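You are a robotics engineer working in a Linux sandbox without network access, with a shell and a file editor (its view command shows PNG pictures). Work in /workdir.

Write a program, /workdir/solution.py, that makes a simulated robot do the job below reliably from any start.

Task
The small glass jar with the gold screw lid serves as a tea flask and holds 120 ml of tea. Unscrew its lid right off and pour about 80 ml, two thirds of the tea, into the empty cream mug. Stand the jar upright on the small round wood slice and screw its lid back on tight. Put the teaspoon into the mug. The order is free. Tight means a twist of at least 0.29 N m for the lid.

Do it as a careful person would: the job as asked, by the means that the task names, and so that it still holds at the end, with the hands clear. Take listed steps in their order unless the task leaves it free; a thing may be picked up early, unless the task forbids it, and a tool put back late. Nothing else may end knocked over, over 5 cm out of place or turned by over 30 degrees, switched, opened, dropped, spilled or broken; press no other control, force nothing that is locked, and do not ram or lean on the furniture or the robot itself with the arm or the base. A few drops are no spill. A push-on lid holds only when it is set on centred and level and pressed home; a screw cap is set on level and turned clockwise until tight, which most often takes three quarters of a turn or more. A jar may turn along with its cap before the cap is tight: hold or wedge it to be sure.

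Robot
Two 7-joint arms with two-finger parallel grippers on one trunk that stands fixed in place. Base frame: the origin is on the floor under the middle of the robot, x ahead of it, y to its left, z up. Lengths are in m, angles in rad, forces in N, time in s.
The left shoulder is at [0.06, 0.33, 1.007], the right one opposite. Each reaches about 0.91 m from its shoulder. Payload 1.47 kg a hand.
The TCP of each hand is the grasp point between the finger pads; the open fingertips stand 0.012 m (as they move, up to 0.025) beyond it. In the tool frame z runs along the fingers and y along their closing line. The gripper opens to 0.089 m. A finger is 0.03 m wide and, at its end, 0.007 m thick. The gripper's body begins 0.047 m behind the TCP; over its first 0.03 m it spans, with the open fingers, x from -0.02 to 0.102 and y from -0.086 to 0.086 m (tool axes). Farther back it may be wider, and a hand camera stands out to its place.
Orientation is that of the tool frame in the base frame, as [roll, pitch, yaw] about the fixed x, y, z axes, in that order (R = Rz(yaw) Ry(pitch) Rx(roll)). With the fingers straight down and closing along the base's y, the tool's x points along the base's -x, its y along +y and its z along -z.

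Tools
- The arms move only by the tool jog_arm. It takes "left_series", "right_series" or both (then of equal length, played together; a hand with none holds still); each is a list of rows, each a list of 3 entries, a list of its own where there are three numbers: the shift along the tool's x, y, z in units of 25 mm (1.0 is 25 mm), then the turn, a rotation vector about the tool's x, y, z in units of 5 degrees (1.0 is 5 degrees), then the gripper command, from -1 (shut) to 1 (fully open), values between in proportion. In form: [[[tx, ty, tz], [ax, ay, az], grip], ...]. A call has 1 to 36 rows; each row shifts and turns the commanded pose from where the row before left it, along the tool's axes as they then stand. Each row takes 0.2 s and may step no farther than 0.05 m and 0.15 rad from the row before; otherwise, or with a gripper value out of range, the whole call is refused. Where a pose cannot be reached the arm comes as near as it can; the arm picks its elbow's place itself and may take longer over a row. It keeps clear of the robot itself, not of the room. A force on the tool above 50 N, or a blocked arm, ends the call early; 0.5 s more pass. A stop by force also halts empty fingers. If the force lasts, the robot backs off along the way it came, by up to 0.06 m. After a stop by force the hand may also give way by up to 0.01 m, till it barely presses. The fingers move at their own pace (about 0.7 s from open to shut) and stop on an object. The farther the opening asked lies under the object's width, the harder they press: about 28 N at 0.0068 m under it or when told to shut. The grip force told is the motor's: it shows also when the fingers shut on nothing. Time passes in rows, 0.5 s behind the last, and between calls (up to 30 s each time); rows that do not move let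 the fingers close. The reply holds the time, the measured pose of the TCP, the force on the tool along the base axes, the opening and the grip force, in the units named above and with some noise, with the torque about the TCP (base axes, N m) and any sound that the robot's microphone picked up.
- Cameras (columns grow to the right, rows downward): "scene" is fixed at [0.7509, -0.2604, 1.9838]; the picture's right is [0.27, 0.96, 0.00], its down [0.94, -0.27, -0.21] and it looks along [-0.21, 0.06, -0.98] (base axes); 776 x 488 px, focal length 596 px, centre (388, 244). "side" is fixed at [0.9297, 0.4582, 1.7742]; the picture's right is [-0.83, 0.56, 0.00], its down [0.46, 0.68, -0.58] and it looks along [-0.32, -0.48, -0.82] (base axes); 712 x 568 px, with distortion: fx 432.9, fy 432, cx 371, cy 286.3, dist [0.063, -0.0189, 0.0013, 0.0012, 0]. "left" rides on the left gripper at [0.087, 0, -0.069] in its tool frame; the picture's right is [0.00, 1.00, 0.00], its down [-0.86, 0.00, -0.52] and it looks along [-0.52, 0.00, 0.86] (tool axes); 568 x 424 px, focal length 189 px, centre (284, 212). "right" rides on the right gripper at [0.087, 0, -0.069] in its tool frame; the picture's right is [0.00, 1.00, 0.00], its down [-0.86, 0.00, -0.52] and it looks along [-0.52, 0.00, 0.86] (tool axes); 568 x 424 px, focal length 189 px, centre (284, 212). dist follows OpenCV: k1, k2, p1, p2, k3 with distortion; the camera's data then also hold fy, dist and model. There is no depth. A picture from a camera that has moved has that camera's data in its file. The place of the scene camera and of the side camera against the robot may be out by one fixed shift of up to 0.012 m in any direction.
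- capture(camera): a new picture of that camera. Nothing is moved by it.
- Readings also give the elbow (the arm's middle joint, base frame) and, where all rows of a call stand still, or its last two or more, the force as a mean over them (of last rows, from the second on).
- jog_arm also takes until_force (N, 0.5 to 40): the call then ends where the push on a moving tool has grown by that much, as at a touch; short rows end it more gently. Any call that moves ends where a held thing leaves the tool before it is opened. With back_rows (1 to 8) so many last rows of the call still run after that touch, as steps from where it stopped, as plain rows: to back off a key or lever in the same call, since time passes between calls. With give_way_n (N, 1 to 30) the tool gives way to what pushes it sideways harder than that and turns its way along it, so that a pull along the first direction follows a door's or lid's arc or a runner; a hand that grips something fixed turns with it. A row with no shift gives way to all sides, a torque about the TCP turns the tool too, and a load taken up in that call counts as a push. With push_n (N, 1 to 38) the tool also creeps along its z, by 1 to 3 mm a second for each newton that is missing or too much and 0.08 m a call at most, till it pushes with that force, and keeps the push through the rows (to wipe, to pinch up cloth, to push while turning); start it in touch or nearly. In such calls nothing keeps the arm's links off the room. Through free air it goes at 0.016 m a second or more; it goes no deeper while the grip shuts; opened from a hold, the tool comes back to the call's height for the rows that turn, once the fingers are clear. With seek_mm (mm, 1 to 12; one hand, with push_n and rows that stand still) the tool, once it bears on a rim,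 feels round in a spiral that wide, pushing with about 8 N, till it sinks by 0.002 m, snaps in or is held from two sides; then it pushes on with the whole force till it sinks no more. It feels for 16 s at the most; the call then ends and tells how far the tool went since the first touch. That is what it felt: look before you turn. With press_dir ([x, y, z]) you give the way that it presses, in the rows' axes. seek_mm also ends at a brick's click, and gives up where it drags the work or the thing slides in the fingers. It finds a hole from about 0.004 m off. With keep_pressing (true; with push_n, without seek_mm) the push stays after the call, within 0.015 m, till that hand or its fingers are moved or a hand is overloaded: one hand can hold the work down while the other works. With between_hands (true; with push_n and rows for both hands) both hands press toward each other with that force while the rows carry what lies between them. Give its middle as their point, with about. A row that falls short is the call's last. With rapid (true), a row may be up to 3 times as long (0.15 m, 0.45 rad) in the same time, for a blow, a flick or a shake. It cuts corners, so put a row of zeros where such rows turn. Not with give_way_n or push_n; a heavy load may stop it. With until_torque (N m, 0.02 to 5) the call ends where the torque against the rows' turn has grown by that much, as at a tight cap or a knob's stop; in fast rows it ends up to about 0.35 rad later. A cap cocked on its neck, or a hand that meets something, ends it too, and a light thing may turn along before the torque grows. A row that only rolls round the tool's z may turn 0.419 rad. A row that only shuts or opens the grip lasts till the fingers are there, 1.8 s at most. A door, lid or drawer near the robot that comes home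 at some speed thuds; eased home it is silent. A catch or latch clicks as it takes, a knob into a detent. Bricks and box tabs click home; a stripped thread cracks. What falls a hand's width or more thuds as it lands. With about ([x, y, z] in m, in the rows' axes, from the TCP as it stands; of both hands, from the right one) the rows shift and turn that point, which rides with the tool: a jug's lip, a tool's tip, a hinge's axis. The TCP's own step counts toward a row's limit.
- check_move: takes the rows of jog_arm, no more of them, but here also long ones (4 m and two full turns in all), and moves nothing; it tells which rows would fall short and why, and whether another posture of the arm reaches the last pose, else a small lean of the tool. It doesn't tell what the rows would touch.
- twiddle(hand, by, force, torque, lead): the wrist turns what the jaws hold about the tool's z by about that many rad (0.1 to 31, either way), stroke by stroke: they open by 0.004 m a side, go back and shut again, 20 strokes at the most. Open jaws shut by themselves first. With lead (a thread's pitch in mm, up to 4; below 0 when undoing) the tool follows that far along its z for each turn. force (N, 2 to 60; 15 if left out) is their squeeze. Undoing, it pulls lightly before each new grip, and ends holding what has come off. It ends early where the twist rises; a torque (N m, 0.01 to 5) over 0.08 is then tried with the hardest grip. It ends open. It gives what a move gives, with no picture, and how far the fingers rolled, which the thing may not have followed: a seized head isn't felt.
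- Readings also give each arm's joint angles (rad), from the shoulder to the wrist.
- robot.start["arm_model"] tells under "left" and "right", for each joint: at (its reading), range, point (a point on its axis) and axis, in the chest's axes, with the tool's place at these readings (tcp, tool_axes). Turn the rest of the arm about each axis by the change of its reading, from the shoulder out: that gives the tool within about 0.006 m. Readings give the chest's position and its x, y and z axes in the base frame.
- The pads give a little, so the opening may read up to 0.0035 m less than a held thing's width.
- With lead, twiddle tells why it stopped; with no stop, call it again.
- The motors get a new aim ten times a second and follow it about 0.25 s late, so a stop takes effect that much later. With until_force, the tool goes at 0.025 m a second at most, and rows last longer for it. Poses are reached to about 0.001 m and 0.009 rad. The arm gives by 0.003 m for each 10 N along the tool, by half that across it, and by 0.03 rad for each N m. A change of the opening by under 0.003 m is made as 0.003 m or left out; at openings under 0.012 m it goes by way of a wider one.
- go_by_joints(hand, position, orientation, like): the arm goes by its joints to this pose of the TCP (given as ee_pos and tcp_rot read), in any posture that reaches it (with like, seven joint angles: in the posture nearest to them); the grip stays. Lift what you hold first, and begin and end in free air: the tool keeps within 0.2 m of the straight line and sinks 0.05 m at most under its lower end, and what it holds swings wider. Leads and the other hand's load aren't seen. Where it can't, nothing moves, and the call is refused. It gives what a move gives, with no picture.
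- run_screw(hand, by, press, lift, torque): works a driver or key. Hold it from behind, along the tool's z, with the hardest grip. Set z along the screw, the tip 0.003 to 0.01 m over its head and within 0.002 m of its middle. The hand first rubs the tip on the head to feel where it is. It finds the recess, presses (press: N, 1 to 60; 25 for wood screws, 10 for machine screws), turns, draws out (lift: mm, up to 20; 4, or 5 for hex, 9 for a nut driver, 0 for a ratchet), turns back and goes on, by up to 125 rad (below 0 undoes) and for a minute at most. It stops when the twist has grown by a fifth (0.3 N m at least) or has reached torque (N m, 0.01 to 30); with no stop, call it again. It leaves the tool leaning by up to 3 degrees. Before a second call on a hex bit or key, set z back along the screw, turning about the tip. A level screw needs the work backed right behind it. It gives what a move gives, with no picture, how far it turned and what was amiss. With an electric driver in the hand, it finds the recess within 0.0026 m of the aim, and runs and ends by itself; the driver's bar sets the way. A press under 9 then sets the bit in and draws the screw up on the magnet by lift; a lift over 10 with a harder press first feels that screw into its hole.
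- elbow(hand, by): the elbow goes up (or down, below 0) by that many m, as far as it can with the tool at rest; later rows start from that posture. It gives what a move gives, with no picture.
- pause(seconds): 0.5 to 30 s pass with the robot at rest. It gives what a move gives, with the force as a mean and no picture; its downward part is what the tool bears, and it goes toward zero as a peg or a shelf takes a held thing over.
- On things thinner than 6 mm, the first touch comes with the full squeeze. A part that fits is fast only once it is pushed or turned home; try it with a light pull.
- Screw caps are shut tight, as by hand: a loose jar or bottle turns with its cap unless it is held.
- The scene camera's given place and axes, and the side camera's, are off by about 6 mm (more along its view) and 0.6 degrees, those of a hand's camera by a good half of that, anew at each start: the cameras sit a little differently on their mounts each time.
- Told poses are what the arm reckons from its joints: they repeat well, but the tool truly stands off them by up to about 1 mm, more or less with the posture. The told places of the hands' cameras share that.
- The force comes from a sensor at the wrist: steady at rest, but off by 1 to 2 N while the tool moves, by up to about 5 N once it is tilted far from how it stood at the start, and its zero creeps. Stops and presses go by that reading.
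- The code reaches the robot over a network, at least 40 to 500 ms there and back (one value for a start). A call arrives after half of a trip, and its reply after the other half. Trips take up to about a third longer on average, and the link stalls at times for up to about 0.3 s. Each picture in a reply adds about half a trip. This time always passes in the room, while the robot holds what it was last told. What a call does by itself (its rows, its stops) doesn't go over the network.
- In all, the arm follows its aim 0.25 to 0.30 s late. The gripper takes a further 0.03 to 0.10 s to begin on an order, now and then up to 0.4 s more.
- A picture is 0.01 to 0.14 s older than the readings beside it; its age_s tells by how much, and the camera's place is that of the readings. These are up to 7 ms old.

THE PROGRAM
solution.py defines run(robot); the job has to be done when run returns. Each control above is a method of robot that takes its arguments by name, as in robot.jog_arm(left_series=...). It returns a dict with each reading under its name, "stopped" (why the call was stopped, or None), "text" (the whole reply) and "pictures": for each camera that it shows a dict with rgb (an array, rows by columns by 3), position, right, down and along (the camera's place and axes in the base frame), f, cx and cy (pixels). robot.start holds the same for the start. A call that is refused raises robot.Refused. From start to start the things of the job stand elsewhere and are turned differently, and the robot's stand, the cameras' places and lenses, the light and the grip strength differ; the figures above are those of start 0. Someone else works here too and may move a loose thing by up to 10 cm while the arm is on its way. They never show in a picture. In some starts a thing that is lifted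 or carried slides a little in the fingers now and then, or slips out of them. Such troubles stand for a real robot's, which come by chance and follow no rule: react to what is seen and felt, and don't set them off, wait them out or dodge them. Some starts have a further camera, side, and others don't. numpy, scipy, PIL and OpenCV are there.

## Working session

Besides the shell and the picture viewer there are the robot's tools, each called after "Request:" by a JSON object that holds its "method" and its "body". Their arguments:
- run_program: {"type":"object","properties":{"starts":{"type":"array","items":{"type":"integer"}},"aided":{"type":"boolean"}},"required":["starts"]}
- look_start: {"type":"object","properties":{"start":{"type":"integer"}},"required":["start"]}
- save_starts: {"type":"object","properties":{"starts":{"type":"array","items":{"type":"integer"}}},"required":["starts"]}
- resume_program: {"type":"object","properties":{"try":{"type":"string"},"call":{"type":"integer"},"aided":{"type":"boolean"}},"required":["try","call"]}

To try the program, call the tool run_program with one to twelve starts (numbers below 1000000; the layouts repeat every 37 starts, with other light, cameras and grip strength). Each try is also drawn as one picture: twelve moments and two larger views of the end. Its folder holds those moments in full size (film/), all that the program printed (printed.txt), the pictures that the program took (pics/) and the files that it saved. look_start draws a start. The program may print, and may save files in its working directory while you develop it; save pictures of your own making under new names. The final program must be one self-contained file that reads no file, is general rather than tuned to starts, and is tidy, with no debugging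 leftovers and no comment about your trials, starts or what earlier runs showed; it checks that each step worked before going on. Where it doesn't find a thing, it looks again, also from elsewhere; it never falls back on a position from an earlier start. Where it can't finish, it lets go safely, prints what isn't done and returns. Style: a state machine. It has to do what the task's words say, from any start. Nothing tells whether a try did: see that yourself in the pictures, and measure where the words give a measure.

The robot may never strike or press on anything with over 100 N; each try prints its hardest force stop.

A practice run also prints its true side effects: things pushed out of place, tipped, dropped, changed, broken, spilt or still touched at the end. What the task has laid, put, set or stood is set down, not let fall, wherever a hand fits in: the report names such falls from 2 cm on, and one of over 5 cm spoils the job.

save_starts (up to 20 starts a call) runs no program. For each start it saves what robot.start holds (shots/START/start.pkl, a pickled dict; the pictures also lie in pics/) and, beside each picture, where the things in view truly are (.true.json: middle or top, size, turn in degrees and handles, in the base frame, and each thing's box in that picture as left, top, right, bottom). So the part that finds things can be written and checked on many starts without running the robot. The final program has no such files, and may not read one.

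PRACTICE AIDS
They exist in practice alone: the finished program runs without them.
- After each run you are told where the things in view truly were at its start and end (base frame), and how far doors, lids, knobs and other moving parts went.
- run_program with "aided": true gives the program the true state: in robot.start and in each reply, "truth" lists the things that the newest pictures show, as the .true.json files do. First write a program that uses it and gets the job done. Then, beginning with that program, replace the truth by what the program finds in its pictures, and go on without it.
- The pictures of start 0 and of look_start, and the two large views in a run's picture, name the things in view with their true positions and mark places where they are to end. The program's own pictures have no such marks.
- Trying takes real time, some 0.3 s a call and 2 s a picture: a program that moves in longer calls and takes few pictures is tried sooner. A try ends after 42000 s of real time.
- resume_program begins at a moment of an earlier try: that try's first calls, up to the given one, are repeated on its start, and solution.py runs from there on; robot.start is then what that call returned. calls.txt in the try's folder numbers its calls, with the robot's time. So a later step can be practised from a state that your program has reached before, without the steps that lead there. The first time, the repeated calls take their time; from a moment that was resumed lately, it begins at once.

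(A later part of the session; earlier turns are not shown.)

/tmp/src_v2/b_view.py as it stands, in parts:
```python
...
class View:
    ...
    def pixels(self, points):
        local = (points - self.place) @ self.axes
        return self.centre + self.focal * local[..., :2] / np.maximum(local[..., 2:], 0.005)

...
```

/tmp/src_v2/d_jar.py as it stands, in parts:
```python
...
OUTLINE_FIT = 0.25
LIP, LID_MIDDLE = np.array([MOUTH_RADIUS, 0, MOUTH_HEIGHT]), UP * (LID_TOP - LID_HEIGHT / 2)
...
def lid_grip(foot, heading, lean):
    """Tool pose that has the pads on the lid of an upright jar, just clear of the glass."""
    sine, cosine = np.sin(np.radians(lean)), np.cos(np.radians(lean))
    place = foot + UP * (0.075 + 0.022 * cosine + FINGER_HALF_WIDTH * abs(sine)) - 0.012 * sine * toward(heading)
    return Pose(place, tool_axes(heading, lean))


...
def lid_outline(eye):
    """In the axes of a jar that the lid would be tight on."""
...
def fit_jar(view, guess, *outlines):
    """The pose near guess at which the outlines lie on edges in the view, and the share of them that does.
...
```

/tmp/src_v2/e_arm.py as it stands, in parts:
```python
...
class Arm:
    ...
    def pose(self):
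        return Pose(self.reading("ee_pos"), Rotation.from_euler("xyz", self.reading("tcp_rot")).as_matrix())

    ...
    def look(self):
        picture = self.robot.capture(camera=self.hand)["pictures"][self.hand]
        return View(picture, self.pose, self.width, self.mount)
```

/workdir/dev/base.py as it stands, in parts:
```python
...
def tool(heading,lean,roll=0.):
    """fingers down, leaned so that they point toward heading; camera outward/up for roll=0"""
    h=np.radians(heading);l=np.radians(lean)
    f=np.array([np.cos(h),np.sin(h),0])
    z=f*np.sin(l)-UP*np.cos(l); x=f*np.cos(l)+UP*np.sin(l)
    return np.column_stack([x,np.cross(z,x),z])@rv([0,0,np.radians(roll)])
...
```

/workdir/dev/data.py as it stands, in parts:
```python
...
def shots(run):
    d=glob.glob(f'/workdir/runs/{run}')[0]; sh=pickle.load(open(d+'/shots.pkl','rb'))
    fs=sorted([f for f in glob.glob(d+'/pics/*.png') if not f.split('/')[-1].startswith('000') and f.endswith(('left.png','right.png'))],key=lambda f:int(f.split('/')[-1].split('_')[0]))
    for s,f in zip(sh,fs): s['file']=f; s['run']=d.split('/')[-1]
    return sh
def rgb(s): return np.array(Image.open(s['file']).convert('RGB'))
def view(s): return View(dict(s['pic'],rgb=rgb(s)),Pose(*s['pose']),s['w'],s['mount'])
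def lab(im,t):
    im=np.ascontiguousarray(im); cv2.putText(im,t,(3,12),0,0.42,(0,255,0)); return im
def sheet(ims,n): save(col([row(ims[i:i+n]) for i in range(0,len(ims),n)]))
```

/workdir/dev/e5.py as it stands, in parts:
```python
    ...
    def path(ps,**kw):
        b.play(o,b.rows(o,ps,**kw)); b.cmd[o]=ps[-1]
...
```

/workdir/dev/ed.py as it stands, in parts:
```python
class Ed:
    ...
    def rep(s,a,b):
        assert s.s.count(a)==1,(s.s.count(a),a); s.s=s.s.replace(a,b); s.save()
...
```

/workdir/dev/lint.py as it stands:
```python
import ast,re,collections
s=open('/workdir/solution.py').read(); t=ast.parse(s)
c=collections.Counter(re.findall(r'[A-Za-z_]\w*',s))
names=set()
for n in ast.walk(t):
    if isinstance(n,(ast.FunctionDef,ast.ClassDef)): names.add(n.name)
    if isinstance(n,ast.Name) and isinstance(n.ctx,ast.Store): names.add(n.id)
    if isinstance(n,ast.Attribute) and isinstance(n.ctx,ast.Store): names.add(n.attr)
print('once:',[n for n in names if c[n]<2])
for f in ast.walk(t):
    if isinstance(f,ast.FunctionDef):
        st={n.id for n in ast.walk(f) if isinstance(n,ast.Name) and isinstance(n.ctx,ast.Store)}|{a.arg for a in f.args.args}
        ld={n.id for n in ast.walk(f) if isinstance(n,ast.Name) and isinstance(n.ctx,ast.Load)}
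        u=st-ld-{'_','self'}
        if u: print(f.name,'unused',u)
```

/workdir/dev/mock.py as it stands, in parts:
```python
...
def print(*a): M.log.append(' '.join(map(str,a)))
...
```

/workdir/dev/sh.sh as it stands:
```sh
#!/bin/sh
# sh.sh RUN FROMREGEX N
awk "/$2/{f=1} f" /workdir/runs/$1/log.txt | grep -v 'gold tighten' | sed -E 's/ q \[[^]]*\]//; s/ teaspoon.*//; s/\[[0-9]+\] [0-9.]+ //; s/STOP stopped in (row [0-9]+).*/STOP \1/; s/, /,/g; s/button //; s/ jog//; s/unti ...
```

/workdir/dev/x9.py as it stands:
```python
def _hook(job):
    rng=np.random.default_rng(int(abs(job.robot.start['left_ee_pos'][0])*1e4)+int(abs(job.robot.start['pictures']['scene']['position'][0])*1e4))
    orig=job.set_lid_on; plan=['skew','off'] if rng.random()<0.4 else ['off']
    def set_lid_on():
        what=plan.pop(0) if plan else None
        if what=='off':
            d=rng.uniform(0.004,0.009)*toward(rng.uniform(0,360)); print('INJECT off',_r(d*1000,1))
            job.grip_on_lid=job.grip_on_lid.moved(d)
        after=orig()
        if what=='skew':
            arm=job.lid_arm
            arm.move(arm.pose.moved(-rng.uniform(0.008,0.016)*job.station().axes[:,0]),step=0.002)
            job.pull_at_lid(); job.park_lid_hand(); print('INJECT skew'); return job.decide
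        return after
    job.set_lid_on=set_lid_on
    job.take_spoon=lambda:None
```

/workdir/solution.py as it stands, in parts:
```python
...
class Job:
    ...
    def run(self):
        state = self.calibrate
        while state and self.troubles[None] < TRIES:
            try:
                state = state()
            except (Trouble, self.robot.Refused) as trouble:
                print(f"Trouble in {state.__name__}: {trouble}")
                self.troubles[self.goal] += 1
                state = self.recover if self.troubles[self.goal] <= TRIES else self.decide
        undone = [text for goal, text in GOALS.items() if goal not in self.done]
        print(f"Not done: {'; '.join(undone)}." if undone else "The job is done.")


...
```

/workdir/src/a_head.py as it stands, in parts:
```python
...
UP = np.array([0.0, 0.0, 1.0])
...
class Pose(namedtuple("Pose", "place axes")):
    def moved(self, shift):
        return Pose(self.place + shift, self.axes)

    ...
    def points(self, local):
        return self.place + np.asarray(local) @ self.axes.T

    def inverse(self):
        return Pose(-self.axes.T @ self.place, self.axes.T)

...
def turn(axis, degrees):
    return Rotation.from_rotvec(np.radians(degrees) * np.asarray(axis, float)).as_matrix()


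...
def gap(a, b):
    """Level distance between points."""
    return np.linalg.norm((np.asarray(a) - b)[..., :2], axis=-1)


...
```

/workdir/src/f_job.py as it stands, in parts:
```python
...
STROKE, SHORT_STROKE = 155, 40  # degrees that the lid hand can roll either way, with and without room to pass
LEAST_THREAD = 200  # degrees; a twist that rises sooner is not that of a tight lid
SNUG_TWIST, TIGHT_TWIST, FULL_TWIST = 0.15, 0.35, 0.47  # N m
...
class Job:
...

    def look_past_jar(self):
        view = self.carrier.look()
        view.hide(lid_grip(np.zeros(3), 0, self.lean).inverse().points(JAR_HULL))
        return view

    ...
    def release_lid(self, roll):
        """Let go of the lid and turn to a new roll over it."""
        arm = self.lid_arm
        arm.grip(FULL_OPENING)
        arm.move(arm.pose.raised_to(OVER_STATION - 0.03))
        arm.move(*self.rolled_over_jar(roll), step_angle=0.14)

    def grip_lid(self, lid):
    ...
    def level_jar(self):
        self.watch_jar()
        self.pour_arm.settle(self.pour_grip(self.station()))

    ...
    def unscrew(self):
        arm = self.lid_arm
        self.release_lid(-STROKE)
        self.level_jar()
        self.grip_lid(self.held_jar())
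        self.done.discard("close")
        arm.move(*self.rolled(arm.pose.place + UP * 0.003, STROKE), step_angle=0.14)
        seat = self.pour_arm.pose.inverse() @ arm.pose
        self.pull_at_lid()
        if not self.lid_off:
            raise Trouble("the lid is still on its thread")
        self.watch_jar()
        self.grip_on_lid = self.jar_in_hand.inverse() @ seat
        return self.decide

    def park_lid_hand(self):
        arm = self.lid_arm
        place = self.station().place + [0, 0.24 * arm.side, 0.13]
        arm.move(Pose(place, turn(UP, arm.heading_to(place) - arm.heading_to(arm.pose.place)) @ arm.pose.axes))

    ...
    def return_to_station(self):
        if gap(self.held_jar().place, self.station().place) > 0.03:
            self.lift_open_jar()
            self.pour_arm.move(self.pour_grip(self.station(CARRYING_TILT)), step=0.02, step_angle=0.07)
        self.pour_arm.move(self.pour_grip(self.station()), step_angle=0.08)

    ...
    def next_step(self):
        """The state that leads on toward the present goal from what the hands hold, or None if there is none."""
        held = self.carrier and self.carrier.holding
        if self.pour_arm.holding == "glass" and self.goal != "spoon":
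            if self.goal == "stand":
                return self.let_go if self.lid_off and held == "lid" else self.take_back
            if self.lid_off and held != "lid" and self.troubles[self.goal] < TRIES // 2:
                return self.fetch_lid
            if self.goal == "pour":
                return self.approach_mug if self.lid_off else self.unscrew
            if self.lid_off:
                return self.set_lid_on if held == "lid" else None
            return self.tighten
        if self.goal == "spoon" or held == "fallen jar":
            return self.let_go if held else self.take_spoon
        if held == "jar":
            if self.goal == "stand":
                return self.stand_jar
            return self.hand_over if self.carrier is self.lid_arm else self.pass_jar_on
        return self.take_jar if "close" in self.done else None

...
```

Request:
{"method": "run_program", "body": {"starts": [13,19,25,3,5,30,2866,22], "aided": true}}

```text
start 13: the program ran to its end; ended at 233 s after 123 calls; force stops 0; side effects: none; picture: runs/043_start13/film.png
truly, at the start (base frame, m): button jar middle [0.677, 0.035, 0.794], turned 135.0 degrees; mug middle [0.768, 0.306, 0.797], turned 6.0 degrees; birch slice middle [0.8, -0.145, 0.754], turned -17.0 degrees; teaspoon middle [0.643, 0.454, 0.757], turned 164.0 degrees; lid middle [0.677, 0.035, 0.834], turned 135.0 degrees
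truly, at the end (base frame, m): button jar middle [0.8, -0.142, 0.802], turned 114.0 degrees; mug middle [0.768, 0.306, 0.797], turned 6.0 degrees; birch slice middle [0.8, -0.145, 0.754], turned -17.0 degrees; teaspoon middle [0.643, 0.454, 0.757], turned 164.0 degrees; bead dish middle [0.705, -0.385, 0.77], turned -90.0 degrees; plywood plaque middle [0.83, 0.56, 0.752], turned -87.0 degrees; lid middle [0.8, -0.142, 0.842], turned 157.0 degrees; plywood gift tag middle [0.826, 0.665, 0.752], turned -109.0 degrees
truly, parts that move: planner front cover turns from -2 (shut) to 190 (open) degrees: 184.8 at the start, 184.8 to 184.8 on the way, 184.8 at the end; planner back cover turns from 0 (shut) to 190 (open) degrees: 184.8 at the start, 184.8 to 184.8 on the way, 184.8 at the end

start 19: the program ran to its end; ended at 537 s after 312 calls; force stops 0; side effects: button jar/cap on the floor; button jar/cap was dropped, not set down; picture: runs/043_start19/film.png
truly, at the start (base frame, m): button jar middle [0.754, -0.412, 0.794], turned 135.0 degrees; mug middle [0.691, -0.059, 0.797], turned 156.0 degrees; birch slice middle [0.707, -0.234, 0.754], turned -1.0 degrees; teaspoon middle [0.648, 0.163, 0.757], turned 14.0 degrees
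truly, at the end (base frame, m): button jar middle [0.705, -0.233, 0.802], turned 153.0 degrees; mug middle [0.691, -0.059, 0.797], turned 156.0 degrees; birch slice middle [0.707, -0.234, 0.754], turned -1.0 degrees; teaspoon middle [0.648, 0.163, 0.757], turned 14.0 degrees; bead dish middle [0.705, -0.58, 0.77], turned -90.0 degrees
truly, parts that move: planner back cover turns from 0 (shut) to 190 (open) degrees: 184.8 at the start, 184.8 to 184.8 on the way, 184.8 at the end; planner front cover turns from -2 (shut) to 190 (open) degrees: 184.8 at the start, 184.8 to 184.8 on the way, 184.8 at the end

start 25: the program ran to its end; ended at 271 s after 151 calls; force stops 0; side effects: none; picture: runs/043_start25/film.png
truly, at the start (base frame, m): button jar middle [0.765, -0.16, 0.794], turned 167.0 degrees; mug middle [0.712, 0.038, 0.797], turned -19.0 degrees; birch slice middle [0.806, 0.264, 0.754], turned -90.0 degrees; teaspoon middle [0.724, 0.398, 0.757], turned -173.0 degrees
truly, at the end (base frame, m): button jar middle [0.808, 0.264, 0.802], turned 179.0 degrees; mug middle [0.712, 0.038, 0.797], turned -19.0 degrees; birch slice middle [0.806, 0.264, 0.754], turned -90.0 degrees; teaspoon middle [0.724, 0.398, 0.757], turned -173.0 degrees; bead dish middle [0.705, -0.311, 0.77], turned -90.0 degrees; lid middle [0.808, 0.264, 0.842], turned -130.0 degrees; plywood plaque middle [0.83, 0.61, 0.752], turned -87.0 degrees
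truly, parts that move: planner back cover turns from 0 (shut) to 190 (open) degrees: 184.8 at the start, 184.8 to 184.8 on the way, 184.8 at the end; planner front cover turns from -2 (shut) to 190 (open) degrees: 184.8 at the start, 184.8 to 184.8 on the way, 184.8 at the end

start 3: the program ran to its end; ended at 277 s after 145 calls; force stops 0; side effects: none; picture: runs/043_start3/film.png
truly, at the start (base frame, m): button jar middle [0.804, -0.336, 0.794], turned 24.0 degrees; mug middle [0.828, -0.158, 0.797], turned 125.0 degrees; birch slice middle [0.67, -0.233, 0.754], turned -74.0 degrees; teaspoon middle [0.759, 0.122, 0.757], turned -179.0 degrees
truly, at the end (base frame, m): button jar middle [0.671, -0.232, 0.802], turned 53.0 degrees; mug middle [0.828, -0.158, 0.797], turned 125.0 degrees; birch slice middle [0.67, -0.233, 0.754], turned -74.0 degrees; teaspoon middle [0.759, 0.122, 0.757], turned -179.0 degrees; lid middle [0.671, -0.232, 0.842], turned 61.0 degrees; bead dish middle [0.755, -0.573, 0.77], turned -90.0 degrees; plywood plaque middle [0.88, 0.56, 0.752], turned -87.0 degrees
truly, parts that move: planner back cover turns from 0 (shut) to 190 (open) degrees: 184.8 at the start, 184.8 to 184.8 on the way, 184.8 at the end; planner front cover turns from -2 (shut) to 190 (open) degrees: 184.8 at the start, 184.8 to 184.8 on the way, 184.8 at the end

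start 5: the program ran to its end; ended at 362 s after 182 calls; force stops 0; side effects: none; picture: runs/043_start5/film.png
truly, at the start (base frame, m): button jar middle [0.761, -0.463, 0.794], turned -85.0 degrees; mug middle [0.839, -0.199, 0.797], turned -123.0 degrees; birch slice middle [0.75, -0.363, 0.754], turned -61.0 degrees; teaspoon middle [0.742, 0.174, 0.757], turned -18.0 degrees
truly, at the end (base frame, m): button jar middle [0.752, -0.361, 0.802], turned -75.0 degrees; mug middle [0.839, -0.199, 0.797], turned -123.0 degrees; birch slice middle [0.75, -0.363, 0.754], turned -61.0 degrees; teaspoon middle [0.742, 0.174, 0.757], turned -18.0 degrees; lid middle [0.752, -0.361, 0.842], turned -90.0 degrees; bead dish middle [0.755, -0.605, 0.77], turned -90.0 degrees; plywood plaque middle [0.88, 0.56, 0.752], turned -87.0 degrees
truly, parts that move: planner back cover turns from 0 (shut) to 190 (open) degrees: 184.8 at the start, 184.8 to 184.8 on the way, 184.8 at the end; planner front cover turns from -2 (shut) to 190 (open) degrees: 184.8 at the start, 184.8 to 184.8 on the way, 184.8 at the end

start 30: the program ran to its end; ended at 367 s after 172 calls; force stops 0; side effects: none; picture: runs/043_start30/film.png
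truly, at the start (base frame, m): button jar middle [0.659, -0.271, 0.794], turned -130.0 degrees; mug middle [0.651, -0.008, 0.797], turned 117.0 degrees; birch slice middle [0.798, -0.174, 0.754], turned 80.0 degrees; teaspoon middle [0.757, 0.418, 0.757], turned 71.0 degrees; lid middle [0.659, -0.271, 0.834], turned -130.0 degrees
truly, at the end (base frame, m): button jar middle [0.796, -0.174, 0.802], turned -138.0 degrees; mug middle [0.651, -0.008, 0.797], turned 117.0 degrees; birch slice middle [0.798, -0.174, 0.754], turned 80.0 degrees; teaspoon middle [0.757, 0.418, 0.757], turned 71.0 degrees; bead dish middle [0.705, -0.543, 0.77], turned -90.0 degrees; lid middle [0.796, -0.174, 0.842], turned -94.0 degrees; plywood plaque middle [0.83, 0.61, 0.752], turned -87.0 degrees
truly, parts that move: planner back cover turns from 0 (shut) to 190 (open) degrees: 184.8 at the start, 184.8 to 184.8 on the way, 184.8 at the end; planner front cover turns from -2 (shut) to 190 (open) degrees: 184.8 at the start, 184.8 to 184.8 on the way, 184.8 at the end

start 2866: the program ran to its end; ended at 655 s after 335 calls; force stops 0; side effects: button jar/cap on the floor; button jar/cap was dropped, not set down; picture: runs/043_start2866/film.png
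truly, at the start (base frame, m): button jar middle [0.765, 0.052, 0.794], turned -96.0 degrees; mug middle [0.745, 0.315, 0.797], turned -37.0 degrees; birch slice middle [0.798, 0.2, 0.754], turned -100.0 degrees; teaspoon middle [0.636, 0.428, 0.757], turned -98.0 degrees
truly, at the end (base frame, m): button jar middle [0.638, 0.006, 0.794], turned -69.0 degrees; mug middle [0.745, 0.315, 0.797], turned -37.0 degrees; birch slice middle [0.798, 0.2, 0.754], turned -100.0 degrees; teaspoon middle [0.636, 0.428, 0.757], turned -98.0 degrees; bead dish middle [0.705, -0.363, 0.77], turned -90.0 degrees
truly, parts that move: planner front cover turns from -2 (shut) to 190 (open) degrees: 184.8 at the start, 184.8 to 184.8 on the way, 184.8 at the end; planner back cover turns from 0 (shut) to 190 (open) degrees: 184.8 at the start, 184.8 to 184.8 on the way, 184.8 at the end

start 22: the program ran to its end; ended at 242 s after 120 calls; force stops 0; side effects: none; picture: runs/043_start22/film.png
truly, at the start (base frame, m): button jar middle [0.81, -0.155, 0.794], turned 122.0 degrees; mug middle [0.838, 0.259, 0.797], turned 97.0 degrees; birch slice middle [0.674, 0.188, 0.754], turned -114.0 degrees; teaspoon middle [0.767, 0.409, 0.757], turned -62.0 degrees
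truly, at the end (base frame, m): button jar middle [0.677, 0.186, 0.802], turned 144.0 degrees; mug middle [0.838, 0.259, 0.797], turned 97.0 degrees; birch slice middle [0.674, 0.188, 0.754], turned -114.0 degrees; teaspoon middle [0.767, 0.409, 0.757], turned -62.0 degrees; lid middle [0.677, 0.186, 0.842], turned -170.0 degrees; bead dish middle [0.755, -0.369, 0.77], turned -90.0 degrees; plywood plaque middle [0.88, 0.51, 0.752], turned -87.0 degrees; plywood gift tag middle [0.876, 0.615, 0.752], turned -109.0 degrees
truly, parts that move: planner front cover turns from -2 (shut) to 190 (open) degrees: 184.8 at the start, 184.8 to 184.8 on the way, 184.8 at the end; planner back cover turns from 0 (shut) to 190 (open) degrees: 184.8 at the start, 184.8 to 184.8 on the way, 184.8 at the end
```

```bash
cd /workdir && cp /tmp/final_v2.py solution.py && for d in runs/043_*; do echo "== $d"; grep -E "INJECT|Trouble|The lid|Not done|Error|LOOK (tighten|fetch)|seek" $d/log.txt | sed -E 's/^[0-9]+ LOOK [a-z_]+ (.).* t([0-9]+) y.* lid .* t([0-9]+) y.*/\1:j\2,l\3/; s/^[0-9]+ LOOK.*/look/; s/.*seek_mm.*/seek/; s/Trouble in /T:/' | cut -c1-70 | tr '\n' '|'; echo; done
```

```text
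== runs/043_start13
INJECT off [-1.0, -4.5, 0.0]|seek|l:j1,l0|The lid is on by 264 degrees, with a twist of 0.53 N m.|Not done: putting the teaspoon into the mug.|
== runs/043_start19
INJECT off [0.1, -7.7, 0.0]|seek|look|T:tighten: the lid is not on the jar|look|look|look|look|look|look|look|T:fetch_lid: the lid has not been found|look|look|look|look|look|look|look|T:fetch_lid: the lid has not been found|look|look|look|look|look|look|look|T:fetch_lid: the lid has not been found|T:unscrew: the right hand has missed the lid|T:unscrew: the right hand has missed the lid|T:unscrew: the right hand has missed the lid|T:unscrew: the right hand has missed the lid|Not done: screwing the lid back on tight; putting the teaspoon into th|
== runs/043_start22
INJECT off [-2.5, -3.7, 0.0]|seek|l:j1,l0|The lid is on by 265 degrees, with a twist of 0.54 N m.|Not done: putting the teaspoon into the mug.|
== runs/043_start25
T:take_jar: the jar has slipped out of the left hand|INJECT off [-4.0, -1.4, 0.0]|seek|r:j1,l0|The lid is on by 266 degrees, with a twist of 0.52 N m.|Not done: putting the teaspoon into the mug.|
== runs/043_start2866
INJECT off [-0.9, -6.9, 0.0]|seek|l:j0,l0|T:tighten: the right hand has missed the lid|l:j1,l0|T:tighten: the lid is not on the jar|l:j1,l0|r:j26,l0|r:j26,l0|r:j26,l0|r:j26,l0|r:j26,l0|r:j26,l0|T:fetch_lid: the lid has not been found|l:j2,l0|r:j26,l0|r:j26,l0|r:j26,l0|r:j26,l0|r:j26,l0|r:j26,l0|T:fetch_lid: the lid has not been found|T:take_back: the right hand has missed the jar|T:take_back: the right hand has missed the jar|T:take_back: the right hand has missed the jar|T:take_back: the right hand has missed the jar|T:unscrew: the right hand has missed the lid|T:unscrew: the right hand has missed the lid|T:unscrew: the right hand has missed the lid|T:unscrew: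 the right hand has missed the lid|Not done: screwing the lid back on tight; standing the jar on the wood|
== runs/043_start3
INJECT off [-4.3, 0.0, 0.0]|seek|r:j1,l0|The lid is on by 265 degrees, with a twist of 0.53 N m.|Not done: putting the teaspoon into the mug.|
== runs/043_start30
INJECT skew|INJECT off [5.4, -3.1, 0.0]|seek|l:j0,l0|T:tighten: the lid has not caught its thread|seek|l:j0,l0|l:j1,l0|The lid is on by 261 degrees, with a twist of 0.49 N m.|Not done: putting the teaspoon into the mug.|
== runs/043_start5
INJECT off [-4.4, -1.7, 0.0]|seek|r:j1,l0|r:j1,l0|The lid is on by 262 degrees, with a twist of 0.47 N m.|Not done: putting the teaspoon into the mug.|
```

```bash
cd /workdir && dev/sh.sh 043_start2866 INJECT 40 | grep -v SIGHT | sed -n '7,28p' | cut -c1-140; cat > /tmp/j6.py <<'EOF'
exec(open('/workdir/dev/data.py').read())
ims=[]
for r in('043_start19','043_start2866','043_start30'):
    for s in [s for s in shots(r) if s['state']=='tighten'][:2 if '2866' in r else 1]:
        ims.append(lab(rgb(s)[:280,120:450],'%s %d'%(r[9:],s['n'])))
sheet(ims,4)
EOF
python3 /tmp/j6.py
```

```text
72 set_lid_on r 15  [.658,-.2062,1.0616] [3.138,.005,2.913] F [-.3,.0,-.4] T [.01,-.05,.0] w .0564 26.2 
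73 set_lid_on r 1  [.6555,-.2079,1.0519] [3.138,.005,2.911] F [-.1,.1,.2] T [-.01,.0,.0] w .0564 26.7 
74 set_lid_on r 1  [.6565,-.2072,1.0517] [-3.138,.0,2.911] F [.0,-.1,-.4] T [.02,.0,.01] w .0564 26.2 
75 set_lid_on r 18 {'force': 4} [.6564,-.207,1.0378] [3.14,.002,2.92] F [-.4,.0,1.0] T [.04,-.04,.01] w .0564 26.0 STOP row 11
76 set_lid_on r 3 {'push_n': 6,'seek_mm': 6} [.6535,-.2037,1.0281] [-3.141,.007,2.941] F [-.5,.7,2.3] T [-.06,-.03,.0] w .0564 26.6 STOP row
77 tighten r 1  [.6534,-.2036,1.0274] [-3.141,.007,2.941] F [-.2,.1,-.3] T [-.01,-.03,.0] w .0597 .0 
78 tighten r 1  [.6535,-.2036,1.0274] [-3.141,.007,2.941] F [-.1,.1,-.2] T [-.03,-.01,.01] w .0637 .1 
79 tighten r 1  [.6536,-.2036,1.0274] [-3.141,.007,2.941] F [-.2,.1,-.3] T [-.02,-.03,.01] w .0884 .0 
80 tighten r 2  [.6531,-.2032,1.0542] [-3.141,.007,2.941] F [-.1,.4,-.6] T [-.06,.0,.0] w .0884 .1 
81 tighten r 5  [.6603,-.2002,1.0853] [-3.141,-.002,2.92] F [-.3,-.1,-.1] T [.01,-.04,.0] w .0884 .0 
82 LOOK tighten left jar [.659,-.203,.969] t0 y-57.0 lid [.625,-.201,.993] t76 y-96.0
83 tighten r 9  [.6497,-.1986,1.0441] [-3.141,-.002,2.92] F [-.2,.1,.2] T [.0,-.03,.0] w .0884 .0 
84 tighten r 5 {'force': 6} [.6496,-.1983,1.0223] [3.134,.002,2.92] F [-.1,.2,-.1] T [-.02,-.01,.01] w .0884 .0 
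85 tighten r 1  [.65,-.1993,1.024] [3.134,.003,2.92] F [.0,.1,.0] T [-.01,.0,.0] w .0884 .0 
86 tighten r 1  [.651,-.2011,1.0261] [-3.14,-.002,2.923] F [.9,-2.5,1.8] T [-.28,.1,.12] w .0505 27.8 
Trouble in tighten: the right hand has missed the lid
87 tighten r 1  [.6506,-.1991,1.0242] [3.138,.003,2.923] F [.1,.0,-.3] T [.01,.01,.0] w .0888 .1 
88 tighten r 2  [.6505,-.1988,1.0545] [3.138,.003,2.923] F [-.3,.4,-.2] T [-.07,-.04,.0] w .0888 .1 
89 tighten r 5  [.6597,-.1993,1.0858] [3.142,.0,2.915] F [-.2,.2,-.2] T [-.02,-.03,.0] w .0888 .1 
90 LOOK tighten left jar [.659,-.203,.969] t1 y-57.0 lid [.624,-.201,.993] t75 y-97.0
Trouble in tighten: the lid is not on the jar
91 fetch_lid r 1  [.6597,-.1996,1.0856] [3.142,.0,2.915] F [-.2,.2,-.2] T [-.01,-.03,.0] w .0888 .0 
```

View /tmp/m.png

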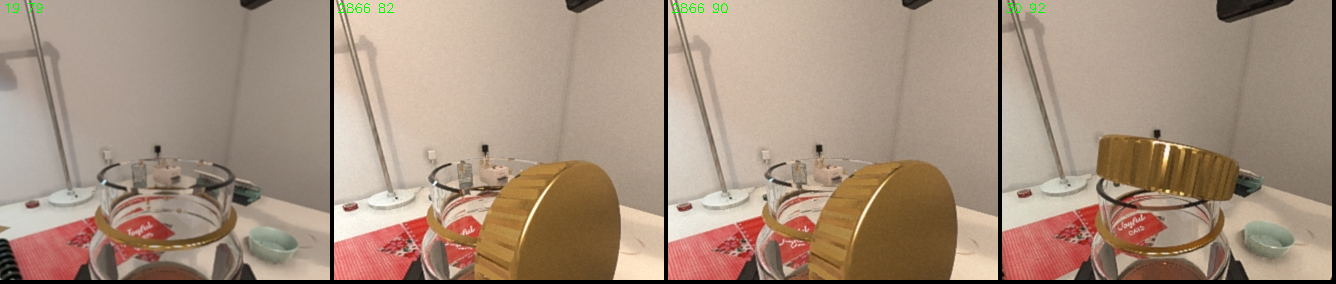

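```bash
cd /workdir && cat > /tmp/j7.py <<'EOF'
exec(open('/workdir/dev/data.py').read())
ims=[]
for r in('038_start2866','040_start2866'):
    sh=shots(r)
    for s,f in zip(sh,sorted(glob.glob(f'/workdir/runs/{r}/pics/*.png'))[-len(sh):]): s['file']=f
    for s in sh:
        if s['hand']!='right': continue
        v=view(s); t=s['truth']['lid']; g=v.tool@lid_grip(UP*0.002,0,0).inverse(); res=[]
        for pitch,dx in((0,0),(0,.008),(0,-.008),(18,0),(-18,0)):
            ax=g.axes@turn([0,1,0],pitch); guess=Pose(g.points(LID_MIDDLE+[dx,0,0])-ax@LID_MIDDLE,ax)
            lid,f=fit_jar(v,guess,lid_outline); res.append((f,lid))
            print(s['n'],pitch,dx,'%.2f'%f,np.round((lid.points(LID_MIDDLE)-t['centre'])@v.tool.axes*1000,1),np.round(np.degrees(lid.axes[:,2]@v.tool.axes)[:2],1),end=' | ')
        print()
        f,lid=max(res,key=lambda x:x[0]); im=cv2.resize(rgb(s)[200:330,210:360],None,fx=2,fy=2)
        for q in v.pixels(lid.points(lid_outline(lid.inverse().points(v.place))[0])): cv2.circle(im,tuple(((q-[210,200]+.5)*2).astype(int).tolist()),1,(0,255,0),-1)
        ims.append(im)
sheet(ims,4)
EOF
python3 /tmp/j7.py
```

```text
1 0 0 0.78 [-1.1  0.1  0.6] [-1.4  3. ] | 1 0 0.008 0.77 [-1.   0.1  0.5] [-1.6  3. ] | 1 0 -0.008 0.77 [-1.1  0.1  0.6] [-1.3  3.1] | 1 18 0 0.76 [-1.2  0.1  0.6] [-1.1  3.2] | 1 -18 0 0.78 [-0.9  0.1  0.4] [-1.8  2.8] | 
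6 0 0 0.56 [ 1.6 -1.2 -0.9] [-2.3 -4.1] | 6 0 0.008 0.55 [ 1.7 -1.2 -1. ] [-2.5 -4.3] | 6 0 -0.008 0.54 [ 1.3 -1.1 -0.7] [-2.3 -3.9] | 6 18 0 0.45 [ 3.4 -0.4  0.6] [ 6.9 -2.2] | 6 -18 0 0.50 [ 0.9 -0.7 -0.1] [-2.7 -2. ] | 
9 0 0 0.58 [ 0.  -0.4 -0.3] [-2.2 -0.7] | 9 0 0.008 0.59 [ 0.2 -0.4 -0.5] [-2.5 -0.8] | 9 0 -0.008 0.57 [-0.1 -0.4 -0.2] [-2.1 -0.8] | 9 18 0 0.44 [ 3.4 -0.6  1. ] [6.7 1.3] | 9 -18 0 0.57 [ 0.2 -0.4 -0.3] [-2.4 -0.5] | 
2 0 0 0.57 [3.6 0.9 1.1] [ 9.1 -3.2] | 2 0 0.008 0.57 [3.7 0.9 0.9] [ 8.4 -3.8] | 2 0 -0.008 0.58 [3.6 0.9 1.2] [ 9.5 -3.5] | 2 18 0 0.58 [3.6 0.9 1.3] [10.2 -3.3] | 2 -18 0 0.51 [ 2.7  0.3 -0. ] [ 2.4 -5.2] | 
```

View /tmp/m.png

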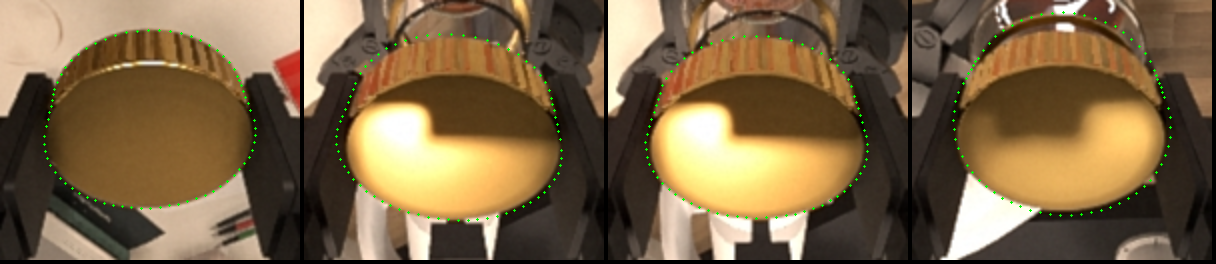

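```bash
cd /workdir && cat > /tmp/e3.py <<'EOF'
import sys; sys.path.insert(0,'/workdir/dev')
from ed import Ed
e=Ed('f_job.py')
e.rep('''    def look_past_jar(self):
''','''    def watch_lid(self):
        """See how the lid sits in the parked lid hand, and go by that if it is plainly not as expected."""
        self.park_lid_hand()
        view = self.lid_arm.look()
        expected = view.tool @ self.grip_on_lid.inverse()
        lid, fit = fit_jar(view, expected, lid_outline)
        change = expected.inverse() @ lid
        if fit > 2 * OUTLINE_FIT and (gap(change.points(LID_MIDDLE), 0) > 0.004 or change.axes[2, 2] < 0.99):
            self.grip_on_lid = (lid.inverse() @ view.tool).moved(UP * THREAD_RISE)

    def look_past_jar(self):
''')
e.rep('''        arm = self.lid_arm
        self.return_to_station()
        self.level_jar()
        self.grip_on_lid = self.handiest''','''        arm = self.lid_arm
        self.return_to_station()
        self.watch_lid()
        self.level_jar()
        self.grip_on_lid = self.handiest''')
e.rep("arm.pose.place + UP * 0.003, STROKE)","arm.pose.place + UP * THREAD_RISE, STROKE)")
e.rep('''LEAST_THREAD = 200''','''THREAD_RISE = 0.003  # of the lid, from tight to loose
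LEAST_THREAD = 200''')
e.rep('''        if held == "jar":
            if self.goal == "stand":
                return self.stand_jar
            return self.hand_over''','''        if held == "jar" and self.goal == "stand":
            return self.stand_jar
        if held == "jar" and not self.lid_off:
            return self.hand_over''')
EOF
python3 /tmp/e3.py && ./build.sh && python3 dev/lint.py; cat >> dev/x9.py <<'EOF'
    ow=job.watch_lid
    def watch_lid():
        g=job.grip_on_lid; ow(); print('INJECT used' if job.grip_on_lid is not g else 'INJECT kept')
    job.watch_lid=watch_lid
EOF
./build.sh dev/wrap.py dev/x9.py
```

```text
1630 solution.py
once: ['__missing__', '__matmul__']
1712 solution.py
```

Request:
{"method": "run_program", "body": {"starts": [19,2866,30,1,4,7,8,29,33,74], "aided": true}}

```text
start 19: the program ran to its end; ended at 217 s after 123 calls; force stops 0; side effects: none; picture: runs/044_start19/film.png
truly, at the start (base frame, m): button jar middle [0.754, -0.412, 0.794], turned 135.0 degrees; mug middle [0.691, -0.059, 0.797], turned 156.0 degrees; birch slice middle [0.707, -0.234, 0.754], turned -1.0 degrees; teaspoon middle [0.648, 0.163, 0.757], turned 14.0 degrees
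truly, at the end (base frame, m): button jar middle [0.705, -0.234, 0.802], turned 154.0 degrees; mug middle [0.691, -0.059, 0.797], turned 156.0 degrees; birch slice middle [0.707, -0.234, 0.754], turned -1.0 degrees; teaspoon middle [0.648, 0.163, 0.757], turned 14.0 degrees; lid middle [0.705, -0.234, 0.842], turned -154.0 degrees; bead dish middle [0.705, -0.58, 0.77], turned -90.0 degrees
truly, parts that move: planner back cover turns from 0 (shut) to 190 (open) degrees: 184.8 at the start, 184.8 to 184.8 on the way, 184.8 at the end; planner front cover turns from -2 (shut) to 190 (open) degrees: 184.8 at the start, 184.8 to 184.8 on the way, 184.8 at the end

start 2866: the program ran to its end; ended at 287 s after 151 calls; force stops 0; side effects: none; picture: runs/044_start2866/film.png
truly, at the start (base frame, m): button jar middle [0.765, 0.052, 0.794], turned -96.0 degrees; mug middle [0.745, 0.315, 0.797], turned -37.0 degrees; birch slice middle [0.798, 0.2, 0.754], turned -100.0 degrees; teaspoon middle [0.636, 0.428, 0.757], turned -98.0 degrees
truly, at the end (base frame, m): button jar middle [0.796, 0.2, 0.802], turned -50.0 degrees; mug middle [0.745, 0.315, 0.797], turned -37.0 degrees; birch slice middle [0.798, 0.2, 0.754], turned -100.0 degrees; teaspoon middle [0.636, 0.428, 0.757], turned -98.0 degrees; bead dish middle [0.705, -0.363, 0.77], turned -90.0 degrees; lid middle [0.796, 0.2, 0.842], turned -14.0 degrees; plywood plaque middle [0.83, 0.61, 0.752], turned -87.0 degrees
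truly, parts that move: planner front cover turns from -2 (shut) to 190 (open) degrees: 184.8 at the start, 184.8 to 184.8 on the way, 184.8 at the end; planner back cover turns from 0 (shut) to 190 (open) degrees: 184.8 at the start, 184.8 to 184.8 on the way, 184.8 at the end

start 30: the program ran to its end; ended at 316 s after 155 calls; force stops 0; side effects: none; picture: runs/044_start30/film.png
truly, at the start (base frame, m): button jar middle [0.659, -0.271, 0.794], turned -130.0 degrees; mug middle [0.651, -0.008, 0.797], turned 117.0 degrees; birch slice middle [0.798, -0.174, 0.754], turned 80.0 degrees; teaspoon middle [0.757, 0.418, 0.757], turned 71.0 degrees; lid middle [0.659, -0.271, 0.834], turned -130.0 degrees
truly, at the end (base frame, m): button jar middle [0.796, -0.174, 0.802], turned -132.0 degrees; mug middle [0.651, -0.008, 0.797], turned 117.0 degrees; birch slice middle [0.798, -0.174, 0.754], turned 80.0 degrees; teaspoon middle [0.757, 0.418, 0.757], turned 71.0 degrees; bead dish middle [0.705, -0.543, 0.77], turned -90.0 degrees; lid middle [0.796, -0.174, 0.842], turned -89.0 degrees; plywood plaque middle [0.83, 0.61, 0.752], turned -87.0 degrees
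truly, parts that move: planner back cover turns from 0 (shut) to 190 (open) degrees: 184.8 at the start, 184.8 to 184.8 on the way, 184.8 at the end; planner front cover turns from -2 (shut) to 190 (open) degrees: 184.8 at the start, 184.8 to 184.8 on the way, 184.8 at the end

start 1: the program ran to its end; ended at 328 s after 175 calls; force stops 0; side effects: none; picture: runs/044_start1/film.png
truly, at the start (base frame, m): button jar middle [0.615, 0.116, 0.794], turned -146.0 degrees; mug middle [0.819, 0.39, 0.797], turned 74.0 degrees; birch slice middle [0.763, -0.063, 0.754], turned -125.0 degrees; teaspoon middle [0.645, 0.276, 0.757], turned 169.0 degrees; lid middle [0.615, 0.116, 0.834], turned -146.0 degrees
truly, at the end (base frame, m): button jar middle [0.764, -0.064, 0.802], turned 169.0 degrees; mug middle [0.819, 0.39, 0.797], turned 74.0 degrees; birch slice middle [0.763, -0.063, 0.754], turned -125.0 degrees; teaspoon middle [0.645, 0.276, 0.757], turned 169.0 degrees; bead dish middle [0.705, -0.271, 0.77], turned -90.0 degrees; plywood plaque middle [0.83, 0.61, 0.752], turned -87.0 degrees; lid middle [0.764, -0.064, 0.842], turned -141.0 degrees
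truly, parts that move: planner back cover turns from 0 (shut) to 190 (open) degrees: 184.8 at the start, 184.8 to 184.8 on the way, 184.8 at the end; planner front cover turns from -2 (shut) to 190 (open) degrees: 184.8 at the start, 184.8 to 184.8 on the way, 184.8 at the end

start 4: the program ran to its end; ended at 498 s after 278 calls; force stops 0; side effects: none; picture: runs/044_start4/film.png
truly, at the start (base frame, m): button jar middle [0.799, -0.181, 0.794], turned 17.0 degrees; mug middle [0.644, 0.176, 0.797], turned 105.0 degrees; birch slice middle [0.742, 0.254, 0.754], turned 85.0 degrees; teaspoon middle [0.722, 0.345, 0.757], turned -5.0 degrees
truly, at the end (base frame, m): button jar middle [0.743, 0.252, 0.802], turned 66.0 degrees; mug middle [0.644, 0.176, 0.797], turned 105.0 degrees; birch slice middle [0.742, 0.254, 0.754], turned 85.0 degrees; teaspoon middle [0.722, 0.345, 0.757], turned -5.0 degrees; bead dish middle [0.705, -0.343, 0.77], turned -90.0 degrees; lid middle [0.743, 0.252, 0.842], turned 113.0 degrees; plywood plaque middle [0.83, 0.56, 0.752], turned -87.0 degrees; plywood gift tag middle [0.826, 0.665, 0.752], turned -109.0 degrees
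truly, parts that move: planner back cover turns from 0 (shut) to 190 (open) degrees: 184.8 at the start, 184.8 to 184.8 on the way, 184.8 at the end; planner front cover turns from -2 (shut) to 190 (open) degrees: 184.8 at the start, 184.8 to 184.8 on the way, 184.8 at the end

start 7: the program ran to its end; ended at 279 s after 152 calls; force stops 0; side effects: none; picture: runs/044_start7/film.png
truly, at the start (base frame, m): button jar middle [0.761, -0.448, 0.794], turned -103.0 degrees; mug middle [0.68, -0.122, 0.797], turned -163.0 degrees; birch slice middle [0.74, -0.312, 0.754], turned 41.0 degrees; teaspoon middle [0.582, 0.165, 0.757], turned -166.0 degrees
truly, at the end (base frame, m): button jar middle [0.738, -0.313, 0.802], turned -91.0 degrees; mug middle [0.68, -0.122, 0.797], turned -163.0 degrees; birch slice middle [0.74, -0.312, 0.754], turned 41.0 degrees; teaspoon middle [0.582, 0.165, 0.757], turned -166.0 degrees; lid middle [0.738, -0.313, 0.842], turned -44.0 degrees; bead dish middle [0.655, -0.631, 0.77], turned -90.0 degrees; plywood plaque middle [0.78, 0.51, 0.752], turned -87.0 degrees
truly, parts that move: planner front cover turns from -2 (shut) to 190 (open) degrees: 184.8 at the start, 184.8 to 184.8 on the way, 184.8 at the end; planner back cover turns from 0 (shut) to 190 (open) degrees: 184.8 at the start, 184.8 to 184.8 on the way, 184.8 at the end

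start 8: the program ran to its end; ended at 252 s after 124 calls; force stops 0; side effects: none; picture: runs/044_start8/film.png
truly, at the start (base frame, m): button jar middle [0.729, -0.244, 0.794], turned -17.0 degrees; mug middle [0.812, 0.153, 0.797], turned -148.0 degrees; birch slice middle [0.776, -0.043, 0.754], turned 49.0 degrees; teaspoon middle [0.779, 0.413, 0.757], turned 70.0 degrees; lid middle [0.729, -0.244, 0.834], turned -17.0 degrees
truly, at the end (base frame, m): button jar middle [0.774, -0.042, 0.802], turned -30.0 degrees; mug middle [0.812, 0.153, 0.797], turned -148.0 degrees; birch slice middle [0.776, -0.043, 0.754], turned 49.0 degrees; teaspoon middle [0.779, 0.413, 0.757], turned 70.0 degrees; bead dish middle [0.755, -0.408, 0.77], turned -90.0 degrees; plywood plaque middle [0.88, 0.61, 0.752], turned -87.0 degrees
truly, parts that move: planner back cover turns from 0 (shut) to 190 (open) degrees: 184.8 at the start, 184.8 to 184.8 on the way, 184.8 at the end; planner front cover turns from -2 (shut) to 190 (open) degrees: 184.8 at the start, 184.8 to 184.8 on the way, 184.8 at the end

start 29: the program ran to its end; ended at 445 s after 224 calls; force stops 0; side effects: none; picture: runs/044_start29/film.png
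truly, at the start (base frame, m): button jar middle [0.576, -0.232, 0.794], turned -170.0 degrees; mug middle [0.744, 0.164, 0.797], turned 82.0 degrees; birch slice middle [0.728, -0.175, 0.754], turned -107.0 degrees; teaspoon middle [0.609, 0.104, 0.757], turned 4.0 degrees; lid middle [0.576, -0.232, 0.834], turned -170.0 degrees
truly, at the end (base frame, m): button jar middle [0.728, -0.176, 0.802], turned -145.0 degrees; mug middle [0.744, 0.164, 0.797], turned 82.0 degrees; birch slice middle [0.728, -0.175, 0.754], turned -107.0 degrees; teaspoon middle [0.609, 0.104, 0.757], turned 4.0 degrees; bead dish middle [0.655, -0.432, 0.77], turned -91.0 degrees; lid middle [0.728, -0.176, 0.842], turned -94.0 degrees; plywood plaque middle [0.78, 0.51, 0.752], turned -87.0 degrees; plywood gift tag middle [0.776, 0.615, 0.752], turned -109.0 degrees
truly, parts that move: planner back cover turns from 0 (shut) to 190 (open) degrees: 184.8 at the start, 184.8 to 184.8 on the way, 184.8 at the end; planner front cover turns from -2 (shut) to 190 (open) degrees: 184.8 at the start, 184.8 to 184.8 on the way, 184.8 at the end

start 33: the program ran to its end; ended at 345 s after 181 calls; force stops 0; side effects: button jar tipped; picture: runs/044_start33/film.png
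truly, at the start (base frame, m): button jar middle [0.734, -0.35, 0.794], turned -45.0 degrees; mug middle [0.638, -0.065, 0.797], turned 40.0 degrees; birch slice middle [0.773, -0.006, 0.754], turned -134.0 degrees; teaspoon middle [0.702, 0.283, 0.757], turned 112.0 degrees
truly, at the end (base frame, m): button jar middle [0.642, 0.377, 0.783], turned 98.0 degrees; mug middle [0.638, -0.065, 0.797], turned 40.0 degrees; birch slice middle [0.773, -0.006, 0.754], turned -134.0 degrees; teaspoon middle [0.702, 0.283, 0.757], turned 112.0 degrees; lid middle [0.685, 0.38, 0.782], turned -86.0 degrees; bead dish middle [0.705, -0.609, 0.77], turned -90.0 degrees; plywood plaque middle [0.83, 0.51, 0.752], turned -87.0 degrees; plywood gift tag middle [0.826, 0.615, 0.752], turned -109.0 degrees
truly, parts that move: planner back cover turns from 0 (shut) to 190 (open) degrees: 184.8 at the start, 184.8 to 184.8 on the way, 184.8 at the end; planner front cover turns from -2 (shut) to 190 (open) degrees: 184.8 at the start, 184.8 to 184.8 on the way, 184.8 at the end; top left pedestal drawer slides from 0 (shut) to 393 (open) mm: 0 at the start, 0 to 0 on the way, 0 at the end; second left pedestal drawer slides from 0 (shut) to 393 (open) mm: 0 at the start, 0 to 0 on the way, 0 at the end

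start 74: the program ran to its end; ended at 309 s after 157 calls; force stops 0; side effects: none; picture: runs/044_start74/film.png
truly, at the start (base frame, m): button jar middle [0.797, -0.242, 0.794], turned 166.0 degrees; mug middle [0.729, 0.051, 0.797], turned 161.0 degrees; birch slice middle [0.76, -0.125, 0.754], turned 101.0 degrees; teaspoon middle [0.774, 0.35, 0.757], turned 73.0 degrees
truly, at the end (base frame, m): button jar middle [0.761, -0.124, 0.802], turned 180.0 degrees; mug middle [0.729, 0.051, 0.797], turned 161.0 degrees; birch slice middle [0.76, -0.125, 0.754], turned 101.0 degrees; teaspoon middle [0.774, 0.35, 0.757], turned 73.0 degrees; bead dish middle [0.705, -0.472, 0.77], turned -90.0 degrees; lid middle [0.761, -0.124, 0.842], turned -137.0 degrees; plywood plaque middle [0.83, 0.56, 0.752], turned -87.0 degrees; plywood gift tag middle [0.826, 0.665, 0.752], turned -109.0 degrees
truly, parts that move: planner back cover turns from 0 (shut) to 190 (open) degrees: 184.8 at the start, 184.8 to 184.8 on the way, 184.8 at the end; planner front cover turns from -2 (shut) to 190 (open) degrees: 184.8 at the start, 184.8 to 184.8 on the way, 184.8 at the end
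```

```bash
cd /workdir && cp /tmp/final_v2.py solution.py && for d in runs/044_*; do echo -n "${d#runs/044_}: "; grep -E "INJECT|Trouble|The lid|Not done|Error|LOOK (tighten|fetch)|seek" $d/log.txt | sed -E 's/^[0-9]+ LOOK [a-z_]+ (.).* t([0-9]+) y.* lid .* t([0-9]+) y.* teasp.*/\1:j\2,l\3/; s/^[0-9]+ LOOK.*/look/; s/.*seek_mm.*/seek/; s/Trouble in /T:/; s/INJECT //; s/Not done: putting the teaspoon into the mug./OK/; s/The lid is on by//; s/degrees, with a twist of//' | cut -c1-70 | uniq | tr '\n' '|'; echo; done
```

```text
start1: T:take_jar: the jar has slipped out of the right hand|off [-5.2, -0.6, 0.0]|kept|seek|l:j0,l20|T:tighten: the lid has not caught its thread|kept|seek|l:j1,l1| 266  0.52 N m.|OK|
start19: off [0.1, -7.7, 0.0]|used|seek|l:j1,l1| 266  0.52 N m.|OK|
start2866: off [-0.9, -6.9, 0.0]|used|seek|l:j1,l1| 267  0.52 N m.|OK|
start29: T:take_jar: the jar has slipped out of the right hand|off [4.4, 5.8, 0.0]|used|l:j0,l0| 264  0.54 N m.|OK|
start30: kept|seek|skew|off [5.4, -3.1, 0.0]|used|seek|l:j1,l1|l:j0,l0| 266  0.52 N m.|OK|
start33: kept|T:set_lid_on: the lid has slipped out of the right hand|l:j66,l66|T:tighten: the right hand has missed the lid|l:j72,l72|T:tighten: the lid is not on the jar|l:j72,l72|r:j97,l97|T:fetch_lid: the lid has not been found|T:take_back: the jar is not to be seen between the hands|T:take_back: the right hand has missed the jar|T:take_back: the jar is not to be seen between the hands|Not done: screwing the lid back on tight; standing the jar on the wood|
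start4: kept|skew|off [-7.0, 1.2, 0.0]|used|l:j2,l2| 264  0.53 N m.|T:take_jar: the jar has slipped out of the left hand|OK|
start7: kept|skew|off [4.7, 4.1, 0.0]|used|l:j0,l0|l:j1,l1| 266  0.53 N m.|OK|
start74: kept|skew|off [2.3, 5.5, 0.0]|used|seek|l:j0,l0|l:j1,l1| 266  0.53 N m.|OK|
start8: off [1.1, -4.9, 0.0]|used|seek|l:j1,l1| 264  0.48 N m.|OK|
```

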